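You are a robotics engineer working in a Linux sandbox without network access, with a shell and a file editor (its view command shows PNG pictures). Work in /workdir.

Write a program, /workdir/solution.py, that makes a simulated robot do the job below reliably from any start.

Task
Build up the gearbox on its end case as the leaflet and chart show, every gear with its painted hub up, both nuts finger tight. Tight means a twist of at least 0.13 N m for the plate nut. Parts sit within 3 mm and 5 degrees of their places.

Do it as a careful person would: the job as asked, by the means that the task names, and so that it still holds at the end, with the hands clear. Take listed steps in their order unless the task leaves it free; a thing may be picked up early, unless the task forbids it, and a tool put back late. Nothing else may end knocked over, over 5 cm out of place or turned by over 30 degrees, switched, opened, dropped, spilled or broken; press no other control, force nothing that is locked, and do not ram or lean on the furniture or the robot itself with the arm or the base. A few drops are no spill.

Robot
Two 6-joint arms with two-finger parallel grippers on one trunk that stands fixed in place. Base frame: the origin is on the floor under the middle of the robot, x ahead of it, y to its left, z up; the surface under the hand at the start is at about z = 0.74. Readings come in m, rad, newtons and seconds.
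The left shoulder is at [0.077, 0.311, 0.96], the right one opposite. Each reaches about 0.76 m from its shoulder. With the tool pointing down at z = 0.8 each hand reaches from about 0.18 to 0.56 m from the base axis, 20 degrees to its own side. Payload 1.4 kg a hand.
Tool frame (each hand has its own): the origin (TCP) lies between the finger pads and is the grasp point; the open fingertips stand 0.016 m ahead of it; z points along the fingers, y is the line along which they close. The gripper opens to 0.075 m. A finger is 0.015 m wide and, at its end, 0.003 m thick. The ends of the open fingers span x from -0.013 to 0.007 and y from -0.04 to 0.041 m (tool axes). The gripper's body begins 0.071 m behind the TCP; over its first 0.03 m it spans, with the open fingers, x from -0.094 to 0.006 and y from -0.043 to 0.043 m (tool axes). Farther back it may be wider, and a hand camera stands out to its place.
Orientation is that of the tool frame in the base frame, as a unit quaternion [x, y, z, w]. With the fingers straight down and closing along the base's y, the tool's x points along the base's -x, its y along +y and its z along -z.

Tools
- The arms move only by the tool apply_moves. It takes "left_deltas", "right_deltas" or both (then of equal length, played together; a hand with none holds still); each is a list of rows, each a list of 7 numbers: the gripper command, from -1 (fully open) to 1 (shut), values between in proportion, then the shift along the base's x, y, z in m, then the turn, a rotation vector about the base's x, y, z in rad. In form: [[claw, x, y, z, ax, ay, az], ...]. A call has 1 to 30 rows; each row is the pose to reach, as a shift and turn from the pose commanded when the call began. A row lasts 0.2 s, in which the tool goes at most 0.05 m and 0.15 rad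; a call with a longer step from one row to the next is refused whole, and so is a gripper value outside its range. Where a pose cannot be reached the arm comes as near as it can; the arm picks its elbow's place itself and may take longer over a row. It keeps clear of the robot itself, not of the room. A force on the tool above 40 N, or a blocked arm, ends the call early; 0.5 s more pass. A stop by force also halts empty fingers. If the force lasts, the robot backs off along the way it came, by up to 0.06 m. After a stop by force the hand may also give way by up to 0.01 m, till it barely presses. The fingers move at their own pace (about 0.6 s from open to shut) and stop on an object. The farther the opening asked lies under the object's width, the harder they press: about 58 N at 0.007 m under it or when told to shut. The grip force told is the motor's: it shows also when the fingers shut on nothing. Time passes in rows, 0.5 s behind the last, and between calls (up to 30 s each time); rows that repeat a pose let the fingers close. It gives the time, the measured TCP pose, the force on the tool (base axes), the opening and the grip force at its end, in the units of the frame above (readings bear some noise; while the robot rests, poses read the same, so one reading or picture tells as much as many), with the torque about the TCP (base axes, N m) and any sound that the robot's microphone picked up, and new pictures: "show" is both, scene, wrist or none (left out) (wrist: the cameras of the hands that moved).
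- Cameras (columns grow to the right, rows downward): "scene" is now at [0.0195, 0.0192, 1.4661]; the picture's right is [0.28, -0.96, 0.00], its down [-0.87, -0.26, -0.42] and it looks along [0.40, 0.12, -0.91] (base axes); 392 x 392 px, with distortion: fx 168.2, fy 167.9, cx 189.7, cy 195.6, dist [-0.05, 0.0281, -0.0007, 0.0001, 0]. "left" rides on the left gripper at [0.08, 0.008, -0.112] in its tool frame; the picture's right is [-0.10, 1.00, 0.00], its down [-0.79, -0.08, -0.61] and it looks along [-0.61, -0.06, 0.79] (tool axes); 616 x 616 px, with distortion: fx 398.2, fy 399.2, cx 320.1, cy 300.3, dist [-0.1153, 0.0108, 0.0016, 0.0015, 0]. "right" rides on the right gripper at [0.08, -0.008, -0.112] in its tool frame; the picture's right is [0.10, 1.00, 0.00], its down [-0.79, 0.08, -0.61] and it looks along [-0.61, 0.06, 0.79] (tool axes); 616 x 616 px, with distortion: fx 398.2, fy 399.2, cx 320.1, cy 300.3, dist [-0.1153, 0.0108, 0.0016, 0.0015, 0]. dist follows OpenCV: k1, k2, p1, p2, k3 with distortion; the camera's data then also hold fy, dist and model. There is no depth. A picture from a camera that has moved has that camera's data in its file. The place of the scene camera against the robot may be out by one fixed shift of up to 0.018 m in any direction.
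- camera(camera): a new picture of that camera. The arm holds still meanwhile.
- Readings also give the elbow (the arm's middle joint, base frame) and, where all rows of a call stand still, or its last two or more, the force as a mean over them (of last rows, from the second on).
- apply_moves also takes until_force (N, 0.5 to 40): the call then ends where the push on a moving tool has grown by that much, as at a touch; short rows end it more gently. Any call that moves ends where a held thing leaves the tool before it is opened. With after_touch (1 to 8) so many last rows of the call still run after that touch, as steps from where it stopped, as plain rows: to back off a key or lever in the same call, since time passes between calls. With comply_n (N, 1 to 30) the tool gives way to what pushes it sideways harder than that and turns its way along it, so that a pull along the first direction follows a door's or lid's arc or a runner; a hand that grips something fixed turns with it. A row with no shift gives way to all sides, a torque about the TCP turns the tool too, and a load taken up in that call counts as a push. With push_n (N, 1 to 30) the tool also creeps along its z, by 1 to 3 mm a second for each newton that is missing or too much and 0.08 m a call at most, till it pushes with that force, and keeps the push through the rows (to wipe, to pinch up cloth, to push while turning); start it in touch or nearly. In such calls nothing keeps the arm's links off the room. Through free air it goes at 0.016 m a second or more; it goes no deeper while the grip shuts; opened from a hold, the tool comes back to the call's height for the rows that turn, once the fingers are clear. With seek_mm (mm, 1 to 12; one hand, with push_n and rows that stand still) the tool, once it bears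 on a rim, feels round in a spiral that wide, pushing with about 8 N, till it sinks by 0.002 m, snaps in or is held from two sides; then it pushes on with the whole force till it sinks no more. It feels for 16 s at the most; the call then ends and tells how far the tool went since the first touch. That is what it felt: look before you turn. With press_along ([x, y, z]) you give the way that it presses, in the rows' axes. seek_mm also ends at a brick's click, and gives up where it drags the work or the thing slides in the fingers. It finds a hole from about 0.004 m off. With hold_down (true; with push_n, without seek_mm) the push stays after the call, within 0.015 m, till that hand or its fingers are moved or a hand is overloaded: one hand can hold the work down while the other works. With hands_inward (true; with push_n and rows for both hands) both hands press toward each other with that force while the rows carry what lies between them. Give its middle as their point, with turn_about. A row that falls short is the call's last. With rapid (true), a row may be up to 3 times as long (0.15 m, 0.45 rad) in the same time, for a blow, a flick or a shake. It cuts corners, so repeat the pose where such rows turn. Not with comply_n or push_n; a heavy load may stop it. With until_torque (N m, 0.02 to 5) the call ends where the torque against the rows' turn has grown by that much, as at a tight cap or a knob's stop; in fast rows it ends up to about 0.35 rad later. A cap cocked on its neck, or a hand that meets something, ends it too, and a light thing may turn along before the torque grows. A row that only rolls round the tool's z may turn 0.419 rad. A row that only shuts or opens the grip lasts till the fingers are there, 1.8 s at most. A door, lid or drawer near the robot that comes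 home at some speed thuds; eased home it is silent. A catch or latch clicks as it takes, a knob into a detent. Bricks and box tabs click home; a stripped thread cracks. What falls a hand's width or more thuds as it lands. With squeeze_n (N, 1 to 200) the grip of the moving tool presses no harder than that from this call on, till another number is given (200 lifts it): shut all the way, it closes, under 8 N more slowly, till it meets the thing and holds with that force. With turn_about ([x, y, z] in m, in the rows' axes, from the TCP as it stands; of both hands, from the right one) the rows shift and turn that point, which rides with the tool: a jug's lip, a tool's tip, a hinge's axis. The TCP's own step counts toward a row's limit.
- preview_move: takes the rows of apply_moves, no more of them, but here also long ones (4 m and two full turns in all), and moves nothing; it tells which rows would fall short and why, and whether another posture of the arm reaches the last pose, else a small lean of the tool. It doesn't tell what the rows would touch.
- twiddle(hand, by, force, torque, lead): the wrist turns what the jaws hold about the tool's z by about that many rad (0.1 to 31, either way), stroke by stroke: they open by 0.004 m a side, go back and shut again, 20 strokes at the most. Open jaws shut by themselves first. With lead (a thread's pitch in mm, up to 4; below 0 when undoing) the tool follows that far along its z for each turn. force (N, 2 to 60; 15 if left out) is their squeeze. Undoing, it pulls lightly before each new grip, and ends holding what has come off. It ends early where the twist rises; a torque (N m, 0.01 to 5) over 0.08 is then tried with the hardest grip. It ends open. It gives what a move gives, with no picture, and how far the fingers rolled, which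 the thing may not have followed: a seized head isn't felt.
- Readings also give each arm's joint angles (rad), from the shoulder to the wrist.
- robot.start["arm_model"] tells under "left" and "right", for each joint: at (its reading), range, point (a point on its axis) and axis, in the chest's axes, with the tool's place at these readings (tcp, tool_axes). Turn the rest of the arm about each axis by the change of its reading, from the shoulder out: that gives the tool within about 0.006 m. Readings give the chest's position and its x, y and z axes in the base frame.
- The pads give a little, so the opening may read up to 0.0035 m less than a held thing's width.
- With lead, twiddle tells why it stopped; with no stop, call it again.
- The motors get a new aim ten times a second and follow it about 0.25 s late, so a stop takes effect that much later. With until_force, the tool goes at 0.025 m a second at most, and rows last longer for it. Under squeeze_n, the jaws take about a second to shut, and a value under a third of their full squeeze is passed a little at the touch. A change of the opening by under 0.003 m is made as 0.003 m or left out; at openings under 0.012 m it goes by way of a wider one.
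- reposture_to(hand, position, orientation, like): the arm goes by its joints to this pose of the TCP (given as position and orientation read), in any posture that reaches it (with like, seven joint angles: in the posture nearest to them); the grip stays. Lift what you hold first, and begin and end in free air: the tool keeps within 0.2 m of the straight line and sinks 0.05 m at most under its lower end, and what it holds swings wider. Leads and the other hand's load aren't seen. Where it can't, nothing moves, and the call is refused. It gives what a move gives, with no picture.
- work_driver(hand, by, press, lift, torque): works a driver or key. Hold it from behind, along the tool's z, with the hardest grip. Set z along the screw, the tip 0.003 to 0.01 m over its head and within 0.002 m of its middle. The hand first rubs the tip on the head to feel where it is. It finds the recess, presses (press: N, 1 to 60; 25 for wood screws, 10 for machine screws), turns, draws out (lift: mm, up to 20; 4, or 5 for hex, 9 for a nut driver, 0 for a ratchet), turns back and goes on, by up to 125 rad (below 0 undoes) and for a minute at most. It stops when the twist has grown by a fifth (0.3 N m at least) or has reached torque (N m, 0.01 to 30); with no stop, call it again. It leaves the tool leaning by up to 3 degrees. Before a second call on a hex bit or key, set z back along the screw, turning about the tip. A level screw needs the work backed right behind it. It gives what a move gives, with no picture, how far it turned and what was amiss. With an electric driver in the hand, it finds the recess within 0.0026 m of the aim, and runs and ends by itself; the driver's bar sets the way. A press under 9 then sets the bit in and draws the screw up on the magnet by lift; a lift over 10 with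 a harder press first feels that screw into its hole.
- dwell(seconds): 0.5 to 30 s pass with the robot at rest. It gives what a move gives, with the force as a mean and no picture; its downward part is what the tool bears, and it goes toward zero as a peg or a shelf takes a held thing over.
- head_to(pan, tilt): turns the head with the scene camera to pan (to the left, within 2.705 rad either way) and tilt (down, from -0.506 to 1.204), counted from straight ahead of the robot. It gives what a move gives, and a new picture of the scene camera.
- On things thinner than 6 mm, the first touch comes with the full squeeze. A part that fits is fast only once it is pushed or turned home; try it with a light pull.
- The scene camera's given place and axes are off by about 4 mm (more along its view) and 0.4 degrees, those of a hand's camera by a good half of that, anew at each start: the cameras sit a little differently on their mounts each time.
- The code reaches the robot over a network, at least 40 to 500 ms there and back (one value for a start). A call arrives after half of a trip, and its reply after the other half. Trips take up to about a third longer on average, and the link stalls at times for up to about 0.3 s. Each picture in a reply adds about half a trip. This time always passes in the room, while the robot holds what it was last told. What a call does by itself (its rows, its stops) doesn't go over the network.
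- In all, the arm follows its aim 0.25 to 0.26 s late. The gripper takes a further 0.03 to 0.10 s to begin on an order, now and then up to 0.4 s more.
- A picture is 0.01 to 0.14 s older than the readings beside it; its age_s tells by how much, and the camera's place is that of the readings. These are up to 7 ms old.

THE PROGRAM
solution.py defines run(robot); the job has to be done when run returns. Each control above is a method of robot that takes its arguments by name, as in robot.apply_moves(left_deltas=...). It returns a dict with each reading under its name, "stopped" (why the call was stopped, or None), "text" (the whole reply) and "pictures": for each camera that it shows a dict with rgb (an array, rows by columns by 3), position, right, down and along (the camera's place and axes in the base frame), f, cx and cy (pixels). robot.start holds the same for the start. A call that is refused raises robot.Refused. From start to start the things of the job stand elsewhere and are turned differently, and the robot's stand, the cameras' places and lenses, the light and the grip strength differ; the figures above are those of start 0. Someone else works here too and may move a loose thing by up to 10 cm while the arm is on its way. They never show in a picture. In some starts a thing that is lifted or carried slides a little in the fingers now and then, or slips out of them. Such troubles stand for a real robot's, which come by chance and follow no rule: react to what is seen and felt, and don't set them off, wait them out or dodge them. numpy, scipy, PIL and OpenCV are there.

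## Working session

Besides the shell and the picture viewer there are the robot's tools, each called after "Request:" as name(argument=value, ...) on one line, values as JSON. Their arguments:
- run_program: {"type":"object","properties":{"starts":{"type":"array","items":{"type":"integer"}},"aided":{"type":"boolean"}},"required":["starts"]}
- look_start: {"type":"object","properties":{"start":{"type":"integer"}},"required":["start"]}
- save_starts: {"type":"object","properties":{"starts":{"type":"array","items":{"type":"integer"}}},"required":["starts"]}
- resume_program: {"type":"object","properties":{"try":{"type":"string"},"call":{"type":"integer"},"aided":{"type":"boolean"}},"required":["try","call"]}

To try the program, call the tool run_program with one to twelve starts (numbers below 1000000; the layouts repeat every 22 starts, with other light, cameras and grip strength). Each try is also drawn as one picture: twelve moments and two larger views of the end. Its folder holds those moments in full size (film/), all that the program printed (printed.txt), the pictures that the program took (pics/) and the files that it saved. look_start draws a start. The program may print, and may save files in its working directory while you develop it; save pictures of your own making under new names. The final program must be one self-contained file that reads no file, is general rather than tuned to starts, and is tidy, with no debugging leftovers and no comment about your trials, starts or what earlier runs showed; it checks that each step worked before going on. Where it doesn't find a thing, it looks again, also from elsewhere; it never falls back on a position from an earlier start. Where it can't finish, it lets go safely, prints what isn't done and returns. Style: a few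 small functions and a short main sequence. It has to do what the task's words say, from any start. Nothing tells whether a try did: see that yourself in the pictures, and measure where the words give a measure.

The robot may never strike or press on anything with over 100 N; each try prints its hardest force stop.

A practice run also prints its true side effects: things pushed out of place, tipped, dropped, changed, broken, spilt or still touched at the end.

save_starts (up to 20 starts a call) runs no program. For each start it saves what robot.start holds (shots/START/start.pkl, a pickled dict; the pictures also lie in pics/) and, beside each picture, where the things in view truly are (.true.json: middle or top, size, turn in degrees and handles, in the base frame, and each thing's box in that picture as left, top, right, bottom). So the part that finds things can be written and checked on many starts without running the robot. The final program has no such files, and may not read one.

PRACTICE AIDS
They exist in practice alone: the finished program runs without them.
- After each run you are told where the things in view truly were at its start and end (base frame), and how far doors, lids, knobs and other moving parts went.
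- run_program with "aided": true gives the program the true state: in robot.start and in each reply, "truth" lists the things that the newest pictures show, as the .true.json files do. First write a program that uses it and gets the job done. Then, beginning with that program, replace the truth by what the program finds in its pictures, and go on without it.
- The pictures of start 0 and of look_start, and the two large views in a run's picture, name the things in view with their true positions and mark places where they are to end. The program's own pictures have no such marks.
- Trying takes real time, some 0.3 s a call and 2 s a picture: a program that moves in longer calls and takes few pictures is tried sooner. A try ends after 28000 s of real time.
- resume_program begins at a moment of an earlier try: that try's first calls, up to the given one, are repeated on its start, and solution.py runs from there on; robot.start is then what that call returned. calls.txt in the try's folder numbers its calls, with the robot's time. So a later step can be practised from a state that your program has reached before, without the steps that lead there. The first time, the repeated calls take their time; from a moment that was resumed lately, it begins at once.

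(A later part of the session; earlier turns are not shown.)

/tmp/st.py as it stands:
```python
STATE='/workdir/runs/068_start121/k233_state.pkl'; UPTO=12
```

View /workdir/pics/m.png

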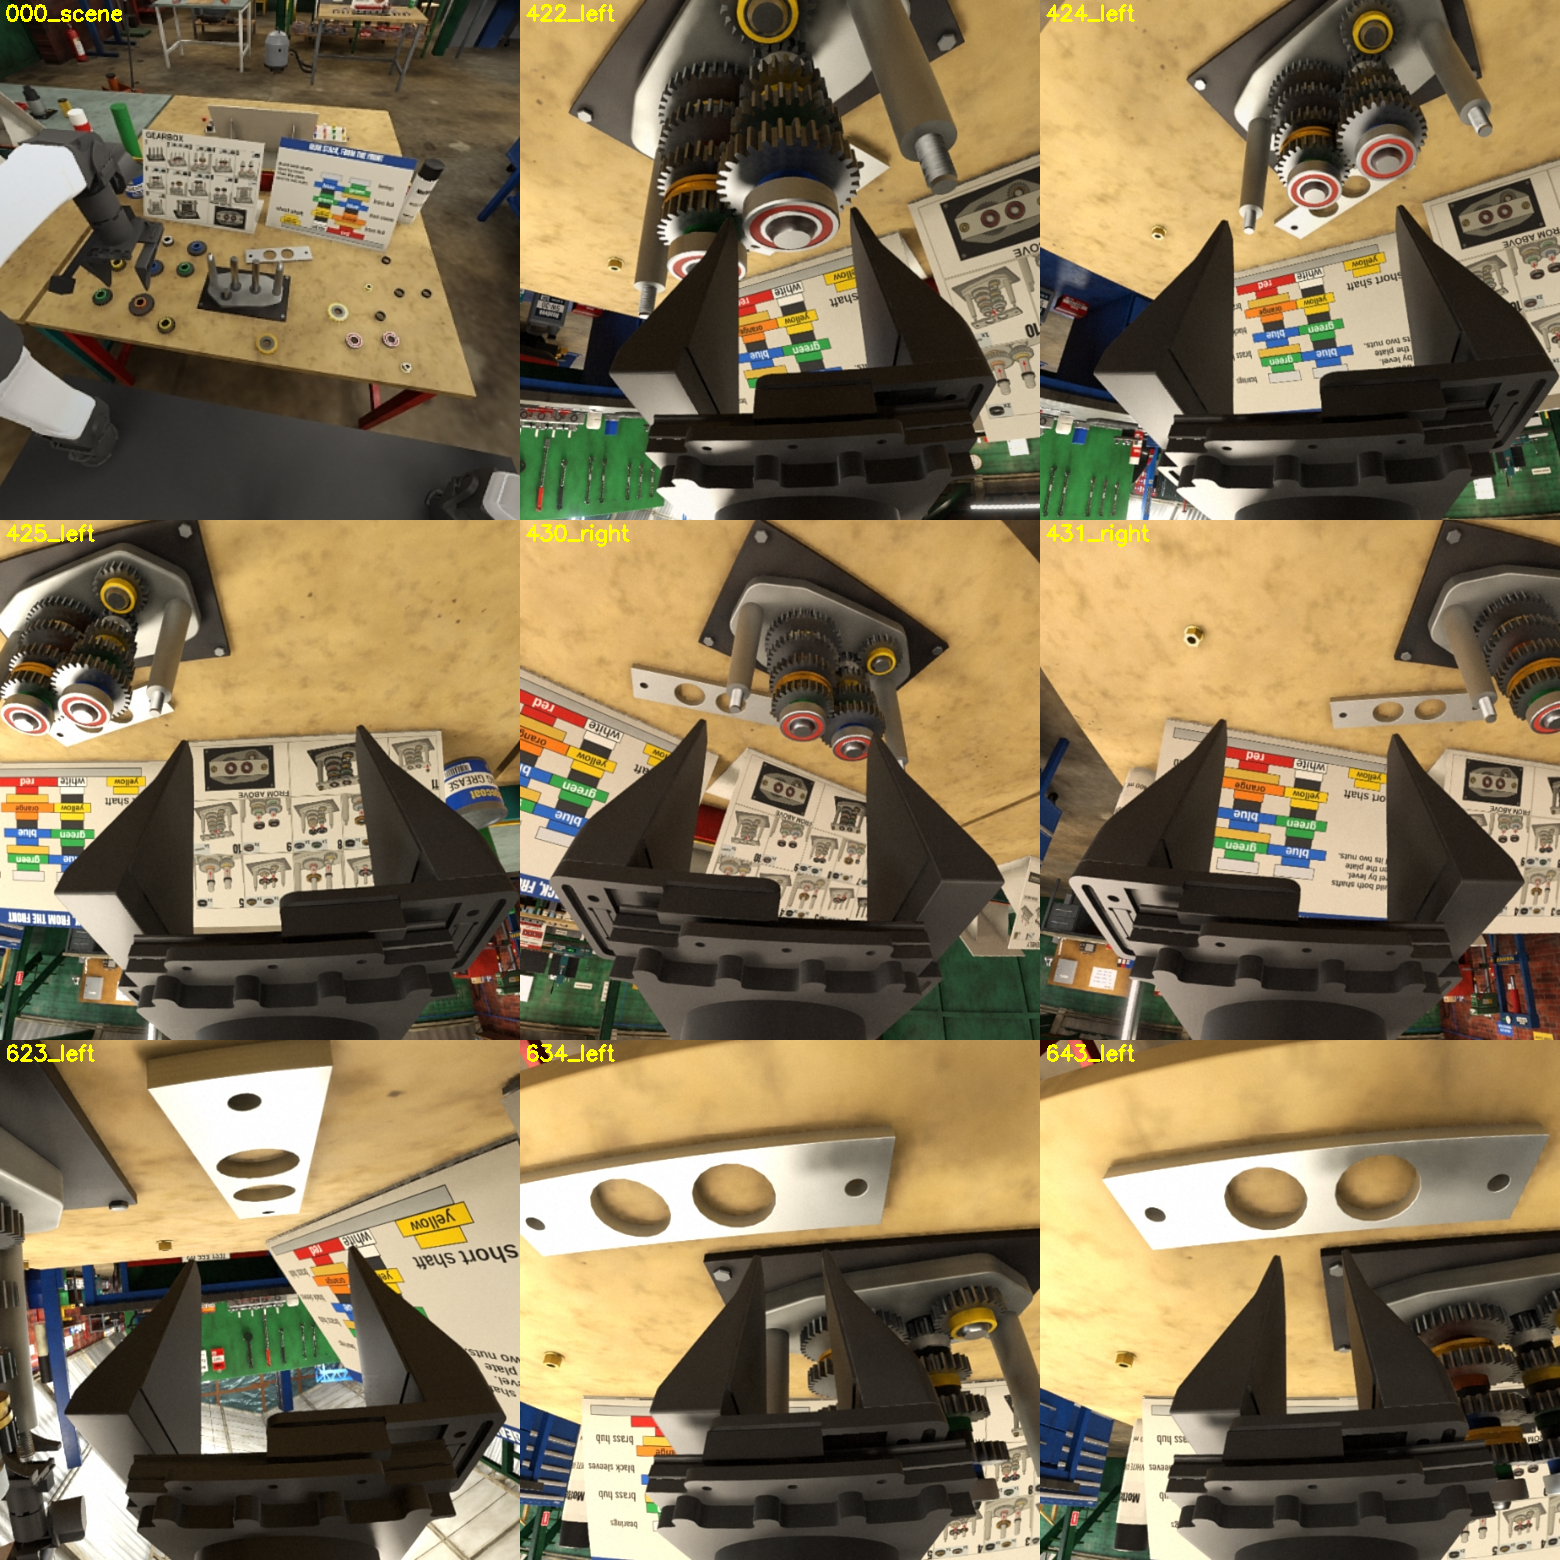

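```bash
cd /workdir && cat src/f_plan.py src/e_arm.py; cat dev/mk.sh dev/e6.py dev/rs.sh; cat dev/fin.py
```

```text
# ---------------------------------------------------------------- keeping clear, and choosing grips

def finger_points():
    """Points over one finger's inner and outer face."""
    points = []
    for z, back in zip(np.linspace(16, -50, 10), (-4, -12, -21, -30, -39, -52, -72, -94, -94, -94)):
        for x in np.linspace(back, 6, int((6 - back) / 10) + 2):
            points += [(x, 0, z), (x, 3 + (16 - z) * 0.3 * np.interp(x, (back, 0), (0.3 if z > -35 else 1, 1)), z)]
    return np.array(points) * MM


FINGER_SKIN = finger_points()
# Balls that fill the gripper's body, its camera and the wrist: x, y, z, radius.
BODY = np.r_[np.c_[spread(np.linspace(-88, 0, 9), np.linspace(-39, 39, 7), [-68, -86]), np.full(126, 7)],
             [(-44, 0, z, 36) for z in (-115, -140, -166)],
             [(x, y, z, 14) for x, z in ((25, -120), (50, -120), (84, -116), (84, -124)) for y in (-10, 10)]] * MM
# Where each hand rests: x, y, z of the tool, heading and lean in degrees.
RESTS = {1: (0.25, 0.52, 1.0, 5, 3), -1: (0.25, -0.34, 1.0, 0, 3)}
LEANS = np.radians([-20, -10, 0, 10, 20, 25, 30, 35, 40, 44, 48, 51, 54, 57])
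CROSSWISE = {PLATE: 56 * MM, **{LYING[kind]: kind.height for kind in (WHITE, *RINGS)}}


def balls(side, pose, q, gap):
    """The hand, the forearm and the wrist's motor as balls (x, y, z, radius) in the base frame."""
    skin = np.vstack(fingers(FINGER_SKIN, gap))
    _, (_, _, elbow, wrist, palm, _), axes = linkage(side, q)
    limb = np.r_[np.linspace(elbow, wrist, 6), [(wrist + palm) / 2, palm + 0.06 * side * axes[4]]]
    return np.c_[np.r_[placed(pose, np.r_[skin, BODY[:, :3]]), limb], np.r_[np.zeros(len(skin)), BODY[:, 3], [0.042] * len(limb)]]


def clearance(side, balls, obstacles):
    """The least room between an arm's balls and upright cylinders (x, y, radius, top), the other arm at rest, or the bench."""
    other = np.linspace(SHOULDER[:2] * [1, -side], RESTS[-side][:2], 5)
    obstacles = np.r_[obstacles, [(x, y, 0.11, 0.6) for x, y in other]]
    near = obstacles[cdist(obstacles[:, :2], balls[::9, :2]).min(1) < 0.16]
    beside, above = cdist(balls[:, :2], near[:, :2]) - near[:, 2], balls[:, 2:3] - BENCH - near[:, 3]
    room = np.hypot(np.maximum(beside, 0), np.maximum(above, 0)) + np.minimum(np.maximum(beside, above), 0)
    room = np.minimum(room.min(1, initial=1.0), np.where(balls[:, 3] > 0, balls[:, 2] - BENCH, 1.0))
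    return (room - balls[:, 3]).min()


def in_hand(kind, lean):
    """A part's pose in the tool's frame when it is held with this lean, the fingertips on its floor."""
    R = facing(0, lean)
    corner = np.array([3.5 * (lean - 0.9), 0, max(0, -9.5 * lean)]) * MM + UP * kind.floor
    return inverted((corner - R @ [5.5 * MM, 0, 16 * MM], R))


def makeshift(kind, lean):
    """A hold that only serves to take a part from an awkward place: crosswise, or short of a far part's middle."""
    change = (np.zeros(3), rot_z(np.pi / 2)) if kind in CROSSWISE else (np.array([3 * MM * (lean > 0.6), 0, 0]), np.eye(3))
    return carried(in_hand(kind, lean), change)


def rolled(part):
    """For a held part that had fallen over: how nearly upright a roll of the hand can bring it (1 is fully),
    and the bench under it then, as a pose in the tool's frame."""
    proper = Part(part.kind.proper, carried(part.pose, part.kind.lie))
    axis, (leans, ahead) = proper.pose[1][:, 2], ((-0.55, 0.95), 0) if proper.kind in LYING else ((-1.03,), 32 * MM)
    R = max((facing(0, lean).T for lean in leans), key=lambda R: axis @ R[:, 2])
    hull = placed(proper.pose, proper.hull()) @ R
    floor = min(hull[:, 2].min(), (FINGER_SKIN @ R)[:, 2].min() - 2 * MM)
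    return axis @ R[:, 2], (R @ [hull[:, 0].mean() + ahead, 0, floor], R)


def thickness(kind, inner):
    """How thick a part is between the jaws."""
    return CROSSWISE[kind] if kind in CROSSWISE and abs(inner[1][1, 0]) > 0.7 else 2 * kind.neck


def lean_of(inner):
    return np.arctan2(-inner[1][0, 2], -inner[1][2, 2])


def holding(inner, place, yaw):
    """The tool's pose at which a held part stands upright at a place."""
    return carried((place, rot_z(yaw)), inverted(inner))


@dataclass
class Site:
    """Where a part is taken or left, at one of the `yaws` if any are given. The jaws open by `spare`; the hand comes
    down by `rise`, may stop short by one of the `falls`, turns by `swing` either way, and needs `room` all round."""
    place: np.ndarray
    obstacles: np.ndarray
    spare: float
    yaws: tuple = ()
    rise: float = 40 * MM
    falls: tuple = (0.0,)
    swing: float = 0.0
    room: float = 3 * MM


Grip = namedtuple("Grip", "cost arm inner yaw fall")


def cheapest(grips):
    return min(grips, key=lambda grip: grip.cost)


def strain(arm, pose):
    """How awkward a pose is for the arm."""
    q = arm.model.readings_for(pose)
    if slack(q) < 0.05:
        return np.inf
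    return 0.05 / slack(q) + 3 * max(0, 1.1 - q[2]) ** 2 + (q[4] - np.pi / 2) ** 2 + 0.1 * q[5] ** 2


def best_grip(arm, kind, inner, site):
    """The best heading for an arm that holds a part so at a site; its cost is infinite if there is none."""
    tries, best, gap = [], Grip(np.inf, arm, inner, 0, 0), thickness(kind, inner) + site.spare
    for yaw in site.yaws or bearing_of(site.place - arm.model.shoulder) + np.radians(np.arange(-105, 106, 7.5)):
        poses = [holding(inner, site.place, yaw + by) for by in {-site.swing, 0, site.swing}]
        cost = max(strain(arm, raised(pose, by)) for pose in poses for by in (0, site.rise))
        tries.append((cost + 2.5 * (lean_of(inner) - 0.4) ** 2, yaw, poses))
    for (cost, yaw, poses), fall in product(sorted(tries, key=lambda t: t[0]), site.falls):
        if cost + 20 * fall < best.cost:
            room = min(clearance(arm.side, balls(arm.side, low, arm.model.readings_for(low), gap), site.obstacles)
                       for low in (raised(pose, fall) for pose in poses))
            if room > site.room:
                best = cheapest([best, Grip(cost + 20 * fall + max(0, 1 - room / 0.01) ** 2 * 2, arm, inner, yaw, fall)])
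    return best


def grips(arms, kind, site, hold=in_hand, leans=LEANS):
    """The possible ways to hold a part at a site, the best first."""
    ways = [best_grip(arm, kind, hold(kind, lean), site) for arm in arms for lean in leans]
    return sorted((grip for grip in ways if grip.cost < np.inf), key=lambda grip: grip.cost)


def route(arm, pose, obstacles):
    """Commands for a way to a pose that rises over everything in between, and the least room along it."""
    start, best = arm.tool(), (-1.0, None)
    for height, draw in spread([0.965, 1.0, 1.04], [0, 0.08, 0.16]):
        tops = []
        for position, R in (start, pose):
            out = (position - arm.model.shoulder) * [1, 1, 0]
            back = min(draw, max(length(out) - 0.35, 0)) * out / length(out)
            tops.append((np.r_[(position - back)[:2], max(height, position[2])], R))
        up, down = ([arm.aim_for(p) for p in arm.line(*leg, 0.035)] for leg in ((start, tops[0]), (tops[1], pose)))
        aims, room = arm.through(up[1:] + down[:1] + down), 20 * MM
        for q in aims[len(arm.through(up[1:2])) - 1:]:
            tool = arm.model.tool(q + arm.droop(q, arm.load()))
            ends = min(length((tool[0] - start[0])[:2]), length(tool[0] - pose[0]))
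            body = np.vstack([balls(arm.side, tool, q, arm.opening)] + ([arm.held.balls(tool)] if arm.held else []))
            room = min(room, clearance(arm.side, body, obstacles) + max(0, 20 * MM - ends / 4))
        best = max(best, (room, aims), key=lambda b: b[0])
        if room > 19 * MM:
            break
    return best


# ---------------------------------------------------------------- moving an arm

STIFFNESS = np.array([80, 80, 80, 10, 10, 10.0])
LIFT = np.eye(6)[1]
SETTLING = np.array([0, 2, 4, 0, 1, 0]) * 1e-3
RUN_UP = np.array([12, 20, -20, 20, -20, 20]) * 1e-3


class Arm:
    """One arm: it keeps track of its commanded angles and moves to true poses."""

    def __init__(self, robot, hand):
        self.robot, self.hand, self.side = robot, hand, 1 if hand == "left" else -1
        start, picture = robot.start, robot.start["pictures"][hand]
        tool = np.array(start[hand + "_position"]), Rotation.from_quat(start[hand + "_orientation"]).as_matrix()
        axes = Rotation.from_matrix(np.array([picture[k] for k in ("right", "down", "along")]).T).as_matrix()
        self.model = Model(self.side, carried(inverted(tool), (np.array(picture["position"]), axes)))
        self.gap, self.held, self.view, self.trim = FULL_OPENING, None, None, np.zeros(6)
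        self.read(start)
        self.aim, self.adrift = self.q, True

    def read(self, reply):
        self.q, self.opening = np.delete(reply[self.hand + "_joint angles"], 2), reply[self.hand + "_gripper_width"]
        self.reply = reply

    def load(self):
        return self.held.kind.mass if self.held else 0.0

    def state(self):
        return self.q, np.clip((self.q - self.aim) / 0.008, -1, 1), self.load()

    def tool(self):
        return self.model.tool(*self.state())

    def droop(self, q, load):
        """How far the joints come to rest from their command."""
        return SETTLING + (self.model.torques(q, load) - self.model.torques(q, 0)) / STIFFNESS

    def friction(self, q):
        """How far each joint's command must lead for it to move."""
        weight = abs(self.model.torques(q, self.load()))
        return np.array([6.5, 12 + 1.2 * weight[1], 12 + 1.1 * weight[2], 16.5, 10, 10]) * 1e-3

    def aim_for(self, pose, push=0.0):
        """The command that brings the tool to a true pose, or as near as the joints allow, to push down there."""
        load = self.load() - push / 9.8
        q = self.model.readings_for(pose, load)
        return np.clip(q - self.droop(q, load), Q_MIN + 0.025, Q_MAX - 0.025)

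    def play(self, aims, look=False, **options):
        """Commands these angles, a row each or more where a step is long; False if the robot stopped or fell short."""
        aims = self.through(aims)
        for first in range(0, len(aims), 30):
            batch, origin = aims[first:first + 30], forward(self.side, self.aim)
            rows = [[1 - 2 * self.gap / FULL_OPENING, *difference(forward(self.side, q), origin)] for q in batch]
            show = "wrist" if look and first + 30 >= len(aims) else "none"
            try:
                reply = self.robot.apply_moves(**{self.hand + "_deltas": np.array(rows).tolist()}, show=show, **options)
            except self.robot.Refused as why:
                self.adrift = True
                raise Trouble(f"a move was refused: {why}")
            self.read(reply)
            done = not reply["stopped"] and "out of reach" not in reply["text"]
            self.aim = batch[-1] if done else self.q
            self.adrift |= not done
            if not done:
                break
        if look:
            shown = reply if show == "wrist" else self.robot.camera(camera=self.hand)
            self.view = View(shown["pictures"][self.hand], self.model, *self.state(), self.opening)
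        return done

    def reposture(self, q):
        """Goes to these angles by a move that sets the command outright, if the robot finds a way."""
        position, R = forward(self.side, q)
        with suppress(self.robot.Refused):
            self.read(self.robot.reposture_to(hand=self.hand, position=position.tolist(), like=np.insert(q, 2, 0).tolist(),
                                              orientation=Rotation.from_matrix(R).as_quat().tolist()))
            self.adrift = bool(self.reply["stopped"])
            self.aim = self.q if self.adrift else q

    def between(self, a, b):
        """Even steps by the joints, each short enough for a row."""
        for count in range(1, 99):
            aims = np.linspace(a, b, count + 1)
            poses = [forward(self.side, q) for q in aims]
            steps = np.array([difference(*pair) for pair in zip(poses[1:], poses)])
            if length(steps[:, :3]).max() < 0.047 and length(steps[:, 3:]).max() < 0.145:
                return list(aims[1:])

    def through(self, aims):
        """Rows from the present command through these."""
        return [q for a, b in zip([self.aim] + aims, aims) for q in self.between(a, b)]

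    def line(self, start, pose, stride):
        """Poses on the straight way from one to another."""
        way = difference(pose, start)
        count = int(max(length(way[:3]) / stride, length(way[3:]) / (4 * stride))) + 1
        return [shifted(start, way * k / count) for k in range(count + 1)]

    def follow(self, poses, push=0.0, **options):
        """Goes along true poses; each joint's command leads by its friction."""
        aims = np.array([self.aim_for(pose, push) for pose in poses])
        steps = np.diff(aims, axis=0)
        ways = np.clip(8 * steps / (abs(steps).max() + 1e-6), -1, 1)
        aims = [q + self.friction(q) * way for q, way in zip(aims[1:], ways)]
        return self.play(aims + aims[-1:], **options)

    def glide(self, pose, stride=15 * MM, **options):
        return self.follow(self.line(self.tool(), pose, stride), **options)

    def rise_to(self, height):
        self.glide(raised(self.tool(), max(height - self.tool()[0][2], 0)), 35 * MM)

    def sweep(self):
        """The tool's shift per radian of the shoulder's lifting joint."""
        tool, points, axes = linkage(self.side, self.q)
        return np.cross(axes[1], tool[0] - points[1])

    def settle(self, pose, above=0.0, **options):
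        """Comes to rest over a pose. Each joint runs up from the same side as always, and learns what it falls short."""
        lift = LIFT * above / self.sweep()[2]
        aim = self.aim_for(pose) + lift
        lead = self.friction(aim) * np.sign(RUN_UP) + self.trim
        back = aim - RUN_UP - lead
        run = [aim + lead - RUN_UP * share for share in (1, 0.75, 0.5, 0.25, 0, 0)]
        if self.play([(self.aim + back) / 2, back, back] + run, **options):
            short = self.model.readings_for(pose) + lift - self.model.readings_for(self.tool())
            self.trim = np.clip(self.trim + 0.3 * np.clip(short, -0.012, 0.012), -0.012, 0.012)

    def poise(self, pose, above, within):
        """Comes to rest so that the shoulder alone can lower the tool onto a pose; False if it keeps missing."""
        for _ in range(5):
            self.settle(pose, above)
            off = self.tool()[0] - pose[0]
            miss = off - self.sweep() * off[2] / self.sweep()[2]
            note('   poise', np.r_[miss[:2], off[2]] * 1e3, self.trim * 1e3)
            if length(miss) < within or self.adrift:
                break
        return length(miss) < 3 * MM and not self.adrift

    def lower(self, height, push, **options):
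        """Lowers the tool by the shoulder alone, while friction holds the other joints, and pushes there."""
        lever = -self.sweep()[2]
        lead = (self.tool()[0][2] - height) / lever + push * lever / STIFFNESS[1]
        return self.play([self.aim + LIFT * lead * share for share in (0.2, 0.4, 0.6, 0.8, 1, 1)], **options)

    def land(self, pose, push):
        """Brings the open jaws down round a part: by the shoulder alone, as far as that sweeps no finger across it."""
        self.glide(raised(pose, 17 * MM), 10 * MM)
        if abs(self.sweep() @ pose[1][:, 1]) < 0.3 * abs(self.sweep()[2]):
            self.poise(pose, 12 * MM, 2 * MM)
        else:
            self.glide(raised(pose, 1.5 * MM), 3 * MM)
        self.lower(pose[0][2], push)

    def grip(self, gap, **options):
        self.gap = min(gap, FULL_OPENING)
        self.play([self.aim] * 3, **options)


#!/bin/bash
# mk.sh experiment.py
cd /workdir; cat src/*.py dev/hook.py "$@" > solution.py; python -c "import ast;ast.parse(open('solution.py').read())"
def run(robot):
    robot=_R[0]=Spy(robot)
    if 'STATE' in globals():
        arms,bench=undump(STATE); bench.__dict__.setdefault('nuts',[])
    else:
        arms=[Arm(robot,h) for h in LOOKS]
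        bench=survey(arms); keep_map(bench)
    try:
        for kind,post in ORDER[len(bench.built):globals().get('UPTO',20)]:
            keep('state',arms,bench)
            fit(arms,bench,kind,post)
        for nut in bench.nuts: retighten(arms,bench,*nut)
    except Stuck as e: note('STUCK',e)
    except Exception: note(traceback.format_exc())
    keep('state',arms,bench)
    withdraw(arms,bench)
    print('built',len(bench.built),'t',_R[0].t)
#!/bin/bash
# rs.sh state.pkl upto [experiment]
cd /workdir; echo "STATE='/workdir/$1'; UPTO=$2" > /tmp/st.py; dev/mk.sh /tmp/st.py ${3:-dev/e6.py}
import glob,re,ast,sys
parts=[open(f).read().rstrip('\n') for f in sorted(glob.glob('/workdir/src/*.py'))]
s='\n\n\n'.join(parts)+'\n'
s=s.replace('note(f"Trying','print(f"Trying')
s=''.join(l for l in s.splitlines(True) if not re.match(r'\s*(note|keep)\(',l))
assert not re.search(r'\b(note|keep)\(',s); ast.parse(s)
out=sys.argv[1] if len(sys.argv)>1 else '/workdir/solution.py'
open(out,'w').write(s); print(s.count('\n'),'lines, longest',max(map(len,s.split('\n'))))
```

```bash
cd /workdir && cat src/a_base.py src/b_model.py; cat dev/lib.py dev/sub.py; ls dev
```

```text
"""Builds the gearbox on its end case, level by level, with two soft arms and their hand cameras."""
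from collections import Counter, namedtuple
from contextlib import suppress
from dataclasses import dataclass, replace
from functools import partial
from itertools import combinations, islice, product

import cv2
import numpy as np
from scipy.linalg import block_diag
from scipy.spatial.distance import cdist
from scipy.spatial.transform import Rotation

MM = 0.001
BENCH = 0.74
UP = np.array([0.0, 0.0, 1.0])


class Trouble(Exception):
    """A step went wrong, and may be tried anew."""


class Stuck(Exception):
    """The job cannot go on."""


# ---------------------------------------------------------------- geometry

def rot_x(a):
    c, s = np.cos(a), np.sin(a)
    return np.array([[1, 0, 0], [0, c, -s], [0, s, c]])


def rot_y(a):
    c, s = np.cos(a), np.sin(a)
    return np.array([[c, 0, s], [0, 1, 0], [-s, 0, c]])


def rot_z(a):
    c, s = np.cos(a), np.sin(a)
    return np.array([[c, -s, 0], [s, c, 0], [0, 0, 1]])


def turn(vector):
    return cv2.Rodrigues(np.array(vector, float))[0]


def turn_between(R, R0):
    return Rotation.from_matrix(R @ R0.T).as_rotvec()


def shifted(pose, by):
    return pose[0] + by[:3], turn(by[3:]) @ pose[1]


def raised(pose, by):
    return pose[0] + UP * by, pose[1]


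def difference(pose, pose0):
    return np.r_[pose[0] - pose0[0], turn_between(pose[1], pose0[1])]


def carried(pose, inner):
    """The pose `inner`, given in the frame of `pose`, in the frame that `pose` is given in."""
    return pose[0] + pose[1] @ inner[0], pose[1] @ inner[1]


def inverted(pose):
    return -pose[1].T @ pose[0], pose[1].T


def placed(pose, points):
    return points @ pose[1].T + pose[0]


def facing(yaw, lean):
    """Tool axes with the jaws level: fingers down, leaning by `lean` toward the heading `yaw`."""
    return rot_z(yaw) @ rot_y(np.pi - lean)


def spread(*axes):
    """All combinations of the given coordinates, one to a row."""
    return np.stack(np.meshgrid(*axes, indexing="ij"), -1).reshape(-1, len(axes))


def length(vectors):
    return np.linalg.norm(vectors, axis=-1)


def unit(vectors):
    return vectors / (length(vectors)[..., None] + 1e-12)


def jacobian(f, x, step=1e-5):
    y = f(x)
    return y, np.column_stack([(f(x + d) - y) / step for d in np.eye(len(x)) * step])


# ---------------------------------------------------------------- the arm's linkage

Q_MIN = np.array([-2.55, -1.50, 0.42, -1.50, 0.25, -2.02])
Q_MAX = np.array([2.98, 2.02, 3.02, 1.50, 2.90, 2.02])
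SHOULDER = np.array([0.06, 0.30, 0.96])
REACH_OUT, UPPER_ARM, FOREARM, WRIST = 0.02, 0.264, np.array([-0.06, 0, 0.245]), 0.074
HAND = np.array([0.044, 0, 0.1663])


def linkage(side, q):
    """Tool pose, and each joint's point and axis, at the joint angles q (side: 1 left, -1 right)."""
    R = rot_z(-side * q[0])
    points, axes = [SHOULDER * [1, side, 1]], [-side * UP]
    points.append(points[0] + R[:, 0] * REACH_OUT)
    for angle, link in zip(q[1:4], (UP * UPPER_ARM, FOREARM, UP * WRIST)):
        axes.append(R[:, 1])
        R = R @ rot_y(angle)
        points.append(points[-1] + R @ link)
    axes.append(-side * R[:, 0])
    R = R @ rot_x(-side * (q[4] - np.pi / 2)) @ rot_z(-side * q[5])
    return (points[-1] + R @ HAND, R), np.array(points + points[-1:]), np.array(axes + [-side * R[:, 2]])


def forward(side, q):
    return linkage(side, q)[0]


def slack(q):
    """How far the joints are from the nearest end of their ranges."""
    return np.minimum(q - Q_MIN, Q_MAX - q).min()


def inverse(side, pose):
    """Joint angles for a tool pose; beyond the arm's length, those of the stretched arm."""
    w = pose[0] - pose[1] @ HAND - SHOULDER * [1, side, 1]
    swing = np.arctan2(w[1], w[0])
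    M = rot_z(-swing) @ pose[1]
    dip, bend = np.arctan2(M[0, 2], M[2, 2]) % (2 * np.pi), np.arcsin(np.clip(-M[1, 2], -1, 1))
    N = (rot_y(dip) @ rot_x(bend)).T @ M
    r, h = np.hypot(w[0], w[1]) - REACH_OUT - WRIST * np.sin(dip), w[2] - WRIST * np.cos(dip)
    fore = np.linalg.norm(FOREARM)
    cosine = np.clip((r * r + h * h - UPPER_ARM ** 2 - fore ** 2) / (2 * UPPER_ARM * fore), -1, 0.99)
    fold = np.arccos(cosine)
    lift = np.arctan2(r, h) - np.arctan2(fore * np.sin(fold), UPPER_ARM + fore * cosine)
    elbow = fold - np.arctan2(FOREARM[0], FOREARM[2])
    return np.array([-side * swing, lift, elbow, dip - lift - elbow, np.pi / 2 - side * bend,
                     -side * np.arctan2(N[1, 0], N[0, 0])])


def twists(points, axes, at):
    """Shift of the point `at` and turn, per radian about each axis."""
    return np.r_[np.cross(axes, at - points).T, axes.T]


class Model:
    """Where an arm's tool and camera truly are for given joint readings; learnt from the pictures."""

    ZERO, SAG, PLAY, BASE, PALM = (slice(a, a + 6) for a in range(0, 30, 6))
    DOUBT = np.r_[25, 10, 10, 50, 50, 50, 0.1, 1, 1, 6, 6, 0.1, 3, 1, 1, 2, 3, 2,
                  4, 4, 4, 12, 20, 0.1, 1, 1, 1, 4, 4, 4] * MM
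    SCATTER = np.array([1.2, 0.7, 0.7, 1.5, 1.5, 1.8]) * MM

    def __init__(self, side, mount):
        self.side, self.mount, self.shoulder = side, mount, SHOULDER * [1, side, 1]
        self.values = np.zeros(30)
        self.doubt()

    def doubt(self):
        self.mean, self.weight, self.leftovers = np.zeros(30), np.diag(self.DOUBT ** -2.0), np.zeros((0, 12))

    def ends(self):
        """How the arm's foot and its palm sit, against the drawing."""
        foot = carried(shifted((self.shoulder, np.eye(3)), self.values[self.BASE]), (-self.shoulder, np.eye(3)))
        return foot, shifted((np.zeros(3), np.eye(3)), self.values[self.PALM])

    def torques(self, q, load):
        tool, points, axes = linkage(self.side, q)
        masses = np.array([0, 1.4, 1.0, 0.4, 0.4, 0.7, load])
        centres = np.array([points[0], points[1:3].mean(0), points[2:4].mean(0), points[3], points[4],
                            points[4] + 0.07 * tool[1][:, 2], tool[0]])
        moments = [masses[j:] @ (centres[j:] - points[j]) for j in range(6)]
        return (axes * np.cross(moments, -9.8 * UP)).sum(1)

    def leftover(self, q):
        """What the model left unexplained in the latest pictures taken near this posture."""
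        seen, extras = self.leftovers[:, :6], self.leftovers[:, 6:]
        near = 0.8 * np.exp(-np.sum((q - seen) ** 2, 1) / 0.25)
        return near * np.cumprod(1 - near) / (1 - near) @ extras

    def bend(self, q, play, load):
        v = self.values
        return v[self.ZERO] + v[self.SAG] * self.torques(q, load) + v[self.PLAY] * play

    def tool(self, q, play=0, load=0):
        foot, palm = self.ends()
        return carried(carried(foot, forward(self.side, q + self.bend(q, play, load) + self.leftover(q))), palm)

    def readings_for(self, pose, load=0):
        """The joint readings at which the tool truly has this pose."""
        foot, palm = self.ends()
        true = inverse(self.side, carried(carried(inverted(foot), pose), inverted(palm)))
        q = true - self.values[self.ZERO]
        return true - self.bend(q, 0, load) - self.leftover(q)

    def camera(self, q, play, load, extra):
        """The camera's pose, and how it moves with each of the model's values."""
        foot, palm = self.ends()
        tool, points, axes = linkage(self.side, q + self.bend(q, play, load) + extra)
        tool, shifts = carried(carried(foot, tool), palm), np.eye(6)[:, :3]
        pose = carried(tool, self.mount)
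        joints = twists(placed(foot, points), axes @ foot[1].T, pose[0])
        rigid = [np.c_[shifts @ R, twists(pivot, R.T, pose[0])] for pivot, R in ((self.shoulder, np.eye(3)), tool)]
        return pose, np.hstack([joints, joints * self.torques(q, load), joints * play] + rigid)


import glob,sys,os,pickle,time
_src=''.join(open(f).read() for f in sorted(glob.glob('/workdir/src/*.py'))+['/workdir/dev/hook.py'])
open('/workdir/dev/built.py','w').write(_src)
sys.path.insert(0,'/workdir/dev')
from built import *
np.set_printoptions(precision=2,suppress=True,linewidth=200)
def nominal(h,s=0):
    st=pickle.load(open(f'/workdir/shots/{s}/start.pkl','rb')); p=st['pictures'][h]
    tool=(np.array(st[h+'_position']),Rotation.from_quat(st[h+'_orientation']).as_matrix())
    return carried(inverted(tool),(np.array(p['position']),Rotation.from_matrix(np.array([p['right'],p['down'],p['along']]).T).as_matrix()))
def oldviews(run):
    L=[e for e in pickle.load(open(run+'/log.pkl','rb')) if e['h'] in e['pics']]
    M={h:Model(sd,nominal(h)) for h,sd in(('left',1),('right',-1))}; V=[]
    for e in L:
        h=e['h']; q=np.delete(e['o'][h+'_joint angles'],2)
        v=View(e['pics'][h],M[h],q,np.clip((q-e['qc'])/.008,-1,1),0,e['o'][h+'_gripper_width']); v.truth=e.get('truth'); v.h=h; V.append(v)
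    return M,V
def sub(f,a,b):
    f='/workdir/src/'+[x for x in __import__('os').listdir('/workdir/src') if x.startswith(f)][0] if len(f)==1 else f
    s=open(f).read(); assert s.count(a)==1,(f,a,s.count(a)); open(f,'w').write(s.replace(a,b))
def cut(f,a,b,new):
    f='/workdir/src/'+[x for x in __import__('os').listdir('/workdir/src') if x.startswith(f)][0]
    s=open(f).read(); i=s.index(a); j=s.index(b,i); open(f,'w').write(s[:i]+new+s[j:])
ba.py
built.py
built_old.py
e10.py
e11.py
e11h.py
e12.py
e13.py
e14.py
e15.py
e16.py
e2.py
e3.py
e4.py
e5.py
e6.py
e7.py
e8.py
e9.py
edge.py
fin.py
final_072.txt
fitm.py
geo.py
harness.py
hook.py
kin.py
lay.py
lg.sh
lg2.sh
lib.py
masks.pkl
mk.sh
mont.py
ov.py
par.sh
rs.sh
sfm.py
st
sub.py
t1.py
t10.py
t11.py
t12.py
t13.py
t14.py
t15.py
t16.py
t17.py
t18.py
t19.py
t2.py
t20.py
t21.py
t22.py
t23.py
t24.py
t25.py
t26.py
t27.py
t28.py
t29.py
t3.py
t30.py
t31.py
t32.py
t33.py
t34.py
t35.py
t36.py
t37.py
t4.py
t40.py
t41.py
t42.py
t43.py
t44.py
t45.py
t46.py
t47.py
t48.py
t49.py
t5.py
t50.py
t51.py
t52.py
t53.py
t54.py
t55.py
t56.py
t57.py
t58.py
t59.py
t6.py
t60.py
t61.py
t62.py
t63.py
t64.py
t65.py
t66.py
t67.py
t68.py
t7.py
t70.py
t71.py
t72.py
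t73.py
t8.py
t80.py
t81.py
t82.py
t83.py
t9.py
top.py
```

```bash
cd /workdir && cat dev/hook.py; echo "UPTO=0" > /tmp/st.py; dev/mk.sh /tmp/st.py dev/e6.py; sed -n 1,140p src/d_find.py
```

```text
# ======== development harness
import pickle, os, time, sys, io, traceback
np.set_printoptions(precision=1, suppress=True, linewidth=200)
class _P(pickle.Pickler):
    def persistent_id(s, o):
        if o is _R[0]: return ('robot',)
        if isinstance(o, type) and globals().get(o.__name__) is o and o.__module__ == __name__: return ('cls', o.__name__)
        if isinstance(o, Kind): return ('kind', o.name)
        if o is _G[0]: return ('grains', _G[1])
class _U(pickle.Unpickler):
    def persistent_load(s, p):
        if p[0] == 'robot': return _R[0]
        if p[0] == 'grains':
            if _G[1] != p[1]:
                _G[1] = p[1]; _G[0] = [Grain(v, 1.2e-3) for v in (undump(p[1]) if os.path.exists(p[1]) else [])]
            return _G[0]
        if p[0] == 'cls': return globals()[p[1]]
        return next(k for k in [*globals().values(),*UPSET.values(),*LYING.values()] if isinstance(k, Kind) and k.name == p[1])
_R = [object()]; _G = [object(), None]
def keep_map(bench):
    f = os.path.abspath('map.pkl'); dump([g.view for g in bench.grains], f); _G[:] = bench.grains, f
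def dump(o, f):
    with open(f, 'wb') as h: _P(h).dump(o)
def undump(f): return _U(open(f, 'rb')).load()
class Spy:
    def __init__(s, robot): s.r = robot; s.start = robot.start; s.Refused = robot.Refused; s.n = 0; s.log = open('log.txt', 'a'); s.truth = None; s.t = robot.start['t']
    def __getattr__(s, name):
        def call(**k):
            o = getattr(s.r, name)(**k); s.n += 1; s.t = o.get('t', s.t)
            extra = [l for l in o['text'].split('\n') if not l.startswith(('left_', 'right_', 'chest', 'head', 't:')) and 'joints allow' not in l and 'stops so far' not in l]
            print(s.n, o.get('t'), name, {a: (len(b) if isinstance(b, list) and 'deltas' in a else b) for a, b in k.items()}, o.get('stopped'), extra, file=s.log, flush=True)
            if (o.get('stopped') or extra) and 'torque grew' not in str(o.get('stopped')): print('  !', s.n, (o.get('stopped') or str(extra))[:90])
            if o.get('truth'): s.truth = o['truth']
            return o
        return call
def note(*a):
    if not str(a[0]).startswith('  ') or VERBOSE: print(*a)
    if hasattr(_R[0], 'log'): print('#', *a, file=_R[0].log, flush=True)
VERBOSE = False; DROOP = False
def keep(tag, *o): dump(o, f'k{_R[0].n:03d}_{tag}.pkl')
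_locate, _adjust, _L = locate, adjust, [0]
def adjust(views, links, *a):
    _L[0] = sum(len(l[1]) for l in links); return _adjust(views, links, *a)
def locate(view, grains):
    before = view.tool(); _locate(view, grains)
    note('   loc', _L[0], difference(view.tool(), before) * 1e3)
# ---------------------------------------------------------------- finding things

def band(inner, outer):
    return lambda x, y: (inner ** 2 <= x * x + y * y) & (x * x + y * y <= outer ** 2)


def frame(inner, outer):
    return lambda x, y: ~((abs(x) < inner[0]) & (abs(y) < inner[1])) & (abs(x) < outer[0]) & (abs(y) < outer[1])


def twin(shape, apart):
    return lambda x, y: shape(x, abs(y) - apart)


@dataclass(frozen=True, eq=False)
class Kind:
    """A kind of part: it is held by its neck, above its floor. Its looks are (height, colour class, area) in mm.
    A part that has fallen over is a kind of its own, in whose frame the `proper` kind has the pose `lie`."""
    name: str
    radius: float
    height: float
    neck: float
    floor: float
    mass: float
    looks: tuple
    proper: object = None
    lie: tuple = (np.zeros(3), np.eye(3))


def gear(paint, teeth):
    neck, floor, face = (15, 10, (10, "grey", band(17, teeth - 2))) if teeth > 20 else (teeth, 0, (5, "grey", band(14, 18)))
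    return Kind(paint + " gear", (teeth + 1) * MM, 20 * MM, neck * MM, floor * MM, teeth ** 2 * 2.9e-4,
                ((20, paint, band(12.4, 14.8)), (20, "dark", band(0, 8)), (5, "wood", band(teeth + 7, teeth + 13)), face))


WHITE, YELLOW, GREEN, BLUE, ORANGE, RED = (gear(paint, teeth) for paint, teeth in (
    ("white", 18), ("yellow", 23), ("green", 27), ("blue", 31), ("orange", 35), ("red", 40)))
PAINTED = YELLOW, GREEN, BLUE, ORANGE, RED
SLEEVE = Kind("sleeve", 14 * MM, 10 * MM, 14 * MM, 0, 0.02,
              ((10, "dark", band(10.8, 13.2)), (5, "wood", band(19, 25))))
HUB = Kind("brass hub", 28 * MM, 10 * MM, 28 * MM, 0, 0.15,
           ((10, "grey", band(12.5, 18.5)), (10, "brass", band(21.5, 26.5)), (5, "wood", band(34, 40))))
BEARING = Kind("bearing", 21 * MM, 12 * MM, 21 * MM, 0, 0.08,
               ((12.5, "pink", band(14.5, 18)), (12.5, "grey", band(10.8, 12)), (5, "wood", band(27, 33))))
NUT = Kind("nut", 11 * MM, 13 * MM, 8.5 * MM, 4.5 * MM, 0.02,
           ((12.5, "dark", band(0, 3.5)), (12.5, "brass", band(6.3, 8.3)), (12.5, "lit", band(6.3, 8.3)),
            (5, "wood", band(14, 18)), (5, "wood", band(16, 22))))
PLATE = Kind("plate", 112 * MM, 10 * MM, 7.5 * MM, 0, 0.25,
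             ((10, "grey", frame((22, 54), (27, 106))), (10, "grey", twin(band(23, 27), 29)),
              (5, "ground", twin(band(0, 14), 29)), (5, "wood", frame((34, 114), (42, 122)))))
CASE = Kind("case", 150 * MM, 163 * MM, 0, 0, 0,
            ((5, "dark", frame((62, 118), (76, 126))), (5, "wood", frame((84, 134), (94, 144))),
             (20, "grey", frame((0, 0), (35, 90)))))


def upset(kind, **changes):
    return replace(kind, name="upset " + kind.name, proper=kind, **{"lie": (UP * kind.height, rot_y(np.pi)), **changes})


def upset_gear(kind):
    """A gear on its hub is taken by its teeth."""
    rim = kind.radius / MM
    return upset(kind, neck=(rim - 1) * MM, floor=8 * MM,
                 looks=((20, "steel", band(11.5, 16)), (20, "steel", band(11.5, rim - 3)), (20, "dark", band(0, 8)),
                        (15, "ground", band(rim + 5, rim + 11))))


def lump(size):
    """The looks of a small thing that may lie on any face."""
    return ((size, "odd", band(0, 0.7 * size)), (size, "lit", band(0.4 * size, 0.8 * size)),
            (5, "ground", band(1.6 * size, 2 * size)), (5, "ground", band(1.8 * size, 2.4 * size)))


def lying(kind, size, foot, R, **changes):
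    return replace(kind, name="lying " + kind.name, height=2 * kind.radius, looks=lump(size), proper=kind,
                   lie=(np.array(foot) * MM, R), **changes)


def on_edge(ring):
    radius = ring.radius / MM
    return lying(ring, round(0.8 * radius), (-ring.height / MM / 2, 0, radius), rot_y(np.pi / 2), floor=(radius - 8) * MM)


# Rings and the stubby parts may also come to rest on their sides; they are righted by a quarter turn at a time.
RINGS = SLEEVE, BEARING, HUB
LYING = {NUT: lying(NUT, 10, (-7, 0, 11.5), rot_y(1.825) @ rot_z(np.pi / 2), neck=9.5 * MM, floor=3 * MM),
         WHITE: lying(WHITE, 16, (-6, 0, 19), rot_y(1.78), floor=11 * MM), **{ring: on_edge(ring) for ring in RINGS}}
UPSET = {NUT: upset(NUT, neck=11 * MM), **{kind: upset_gear(kind) for kind in (WHITE, *PAINTED) if 2 * kind.radius < FULL_OPENING}}


def tumbles(kind, step):
    """The ways in which a stubby part may have fallen, as kinds and headings that many degrees apart."""
    return [(UPSET[kind], 0), *product([LYING[kind]], np.radians(np.arange(0, 360, step)))]


def ramp(values, low, high):
    return np.clip((values - low) / (high - low), 0, 1)


def colour_class(colours, name):
    """From 0 to 1: how well each colour fits the class of that name."""
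    wood = woodiness(colours)
    hue, saturation, value = cv2.split(cv2.cvtColor(colours, cv2.COLOR_RGB2HSV))

    def tinted(middle, width, least):
        near = ramp(abs((hue - middle + 180) % 360 - 180), width * 1.4, width * 0.8)
        return near * ramp(saturation, least - 0.1, least + 0.05) * ramp(value, 0.15, 0.3)

    if name in PAINTS:
        return tinted(*PAINTS[name])
    pale = ramp(saturation, 0.36, 0.22)
    if name == "brass":
        golden = tinted(50, 16, 0.15) * ramp(value, 0.3, 0.45) * (1 - 0.8 * wood)
        return np.maximum(golden, pale * ramp(value, 0.8, 1.0))
    dark = ramp(value, 0.55, 0.35)
    return {"wood": wood, "odd": 1 - wood, "ground": np.maximum(wood, 0.8 * dark), "dark": dark, "lit": 1 - dark,
            "white": pale * ramp(value, 0.45, 0.65), "steel": pale * ramp(value, 0.25, 0.4),
            "grey": np.maximum(pale, ramp(value, 0.4, 0.25))}[name]


PAINTS = {"red": (0, 12, 0.45), "pink": (0, 22, 0.25), "orange": (24, 10, 0.35), "yellow": (54, 10, 0.35),
          "green": (135, 35, 0.3), "blue": (220, 30, 0.3)}


class Plan:
    """The colour classes on the bench as seen from above, fused over views."""

    def __init__(self, views, low, high, cell):
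        self.views, self.low, self.cell, self.open = views, np.array(low), cell, 1.0
        self.shape, self.layers = tuple(((high - self.low) / cell).astype(int)), {}

    def sights(self, height):
        """Each view with the part of the grid that it covers, the pixels there and how well they are seen."""
        for view in self.views:
            first, last = (np.clip(((c - self.low) / self.cell).astype(int), 0, self.shape) for c in view.footprint())
            if (last > first + 1).all():
                corner, eye = self.low + first * self.cell, view.pose[0] - UP * BENCH
                pixels = view.from_above(corner, last - first, self.cell, height * MM)
                x, y = (np.float32(corner[k] - eye[k] + self.cell * np.arange(last[k] - first[k])) for k in (0, 1))
                near = 1 / (x[:, None] ** 2 + y ** 2 + np.float32(eye[2] ** 2))
```

Request:
run_program(starts=[20])

```text
start 20: the program ran to its end; ended at 51 s after 20 calls; force stops 0; side effects: none; picture: runs/073_start20/film.png
truly, at the start (base frame, m): eighteen tooth gear middle [0.654, 0.407, 0.75], turned -125.0 degrees; twenty-three tooth gear middle [0.531, 0.532, 0.75], turned 102.0 degrees; spacer sleeve middle [0.695, -0.323, 0.745], turned 164.0 degrees; synchro hub middle [0.35, 0.025, 0.745], turned 13.0 degrees; twenty-three tooth gear middle [0.355, 0.305, 0.75], turned 31.0 degrees; thirty-five tooth gear middle [0.405, 0.399, 0.75], turned 22.0 degrees; spacer sleeve middle [0.583, -0.429, 0.745], turned -178.0 degrees; spacer sleeve middle [0.482, -0.281, 0.745], turned 15.0 degrees; twenty-seven tooth gear middle [0.41, 0.524, 0.75], turned -116.0 degrees; thirty-one tooth gear middle [0.537, 0.415, 0.75], turned 133.0 degrees; spacer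 sleeve middle [0.572, -0.347, 0.745], turned -22.0 degrees; synchro hub middle [0.475, -0.161, 0.745], turned -27.0 degrees; thirty-one tooth gear middle [0.642, 0.301, 0.75], turned -31.0 degrees; twenty-seven tooth gear middle [0.549, 0.312, 0.75], turned 152.0 degrees; sealed bearing middle [0.394, -0.202, 0.746], turned -95.0 degrees; sealed bearing middle [0.412, -0.3, 0.746], turned 117.0 degrees
truly, at the end (base frame, m): eighteen tooth gear middle [0.654, 0.407, 0.75], turned -125.0 degrees; forty tooth gear middle [0.677, 0.552, 0.75], turned 10.0 degrees; twenty-three tooth gear middle [0.531, 0.532, 0.75], turned 102.0 degrees; spacer sleeve middle [0.695, -0.323, 0.745], turned 164.0 degrees; synchro hub middle [0.35, 0.025, 0.745], turned 13.0 degrees; twenty-three tooth gear middle [0.355, 0.305, 0.75], turned 31.0 degrees; thirty-five tooth gear middle [0.405, 0.399, 0.75], turned 22.0 degrees; spacer sleeve middle [0.583, -0.429, 0.745], turned -178.0 degrees; spacer sleeve middle [0.482, -0.281, 0.745], turned 15.0 degrees; twenty-seven tooth gear middle [0.41, 0.524, 0.75], turned -116.0 degrees; thirty-one tooth gear middle [0.537, 0.415, 0.75], turned 133.0 degrees; spacer sleeve middle [0.572, -0.347, 0.745], turned -22.0 degrees; synchro hub middle [0.475, -0.161, 0.745], turned -27.0 degrees; thirty-one tooth gear middle [0.642, 0.301, 0.75], turned -31.0 degrees; twenty-seven tooth gear middle [0.549, 0.312, 0.75], turned 152.0 degrees; sealed bearing middle [0.394, -0.202, 0.746], turned -95.0 degrees
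built 0 t 50.9
```

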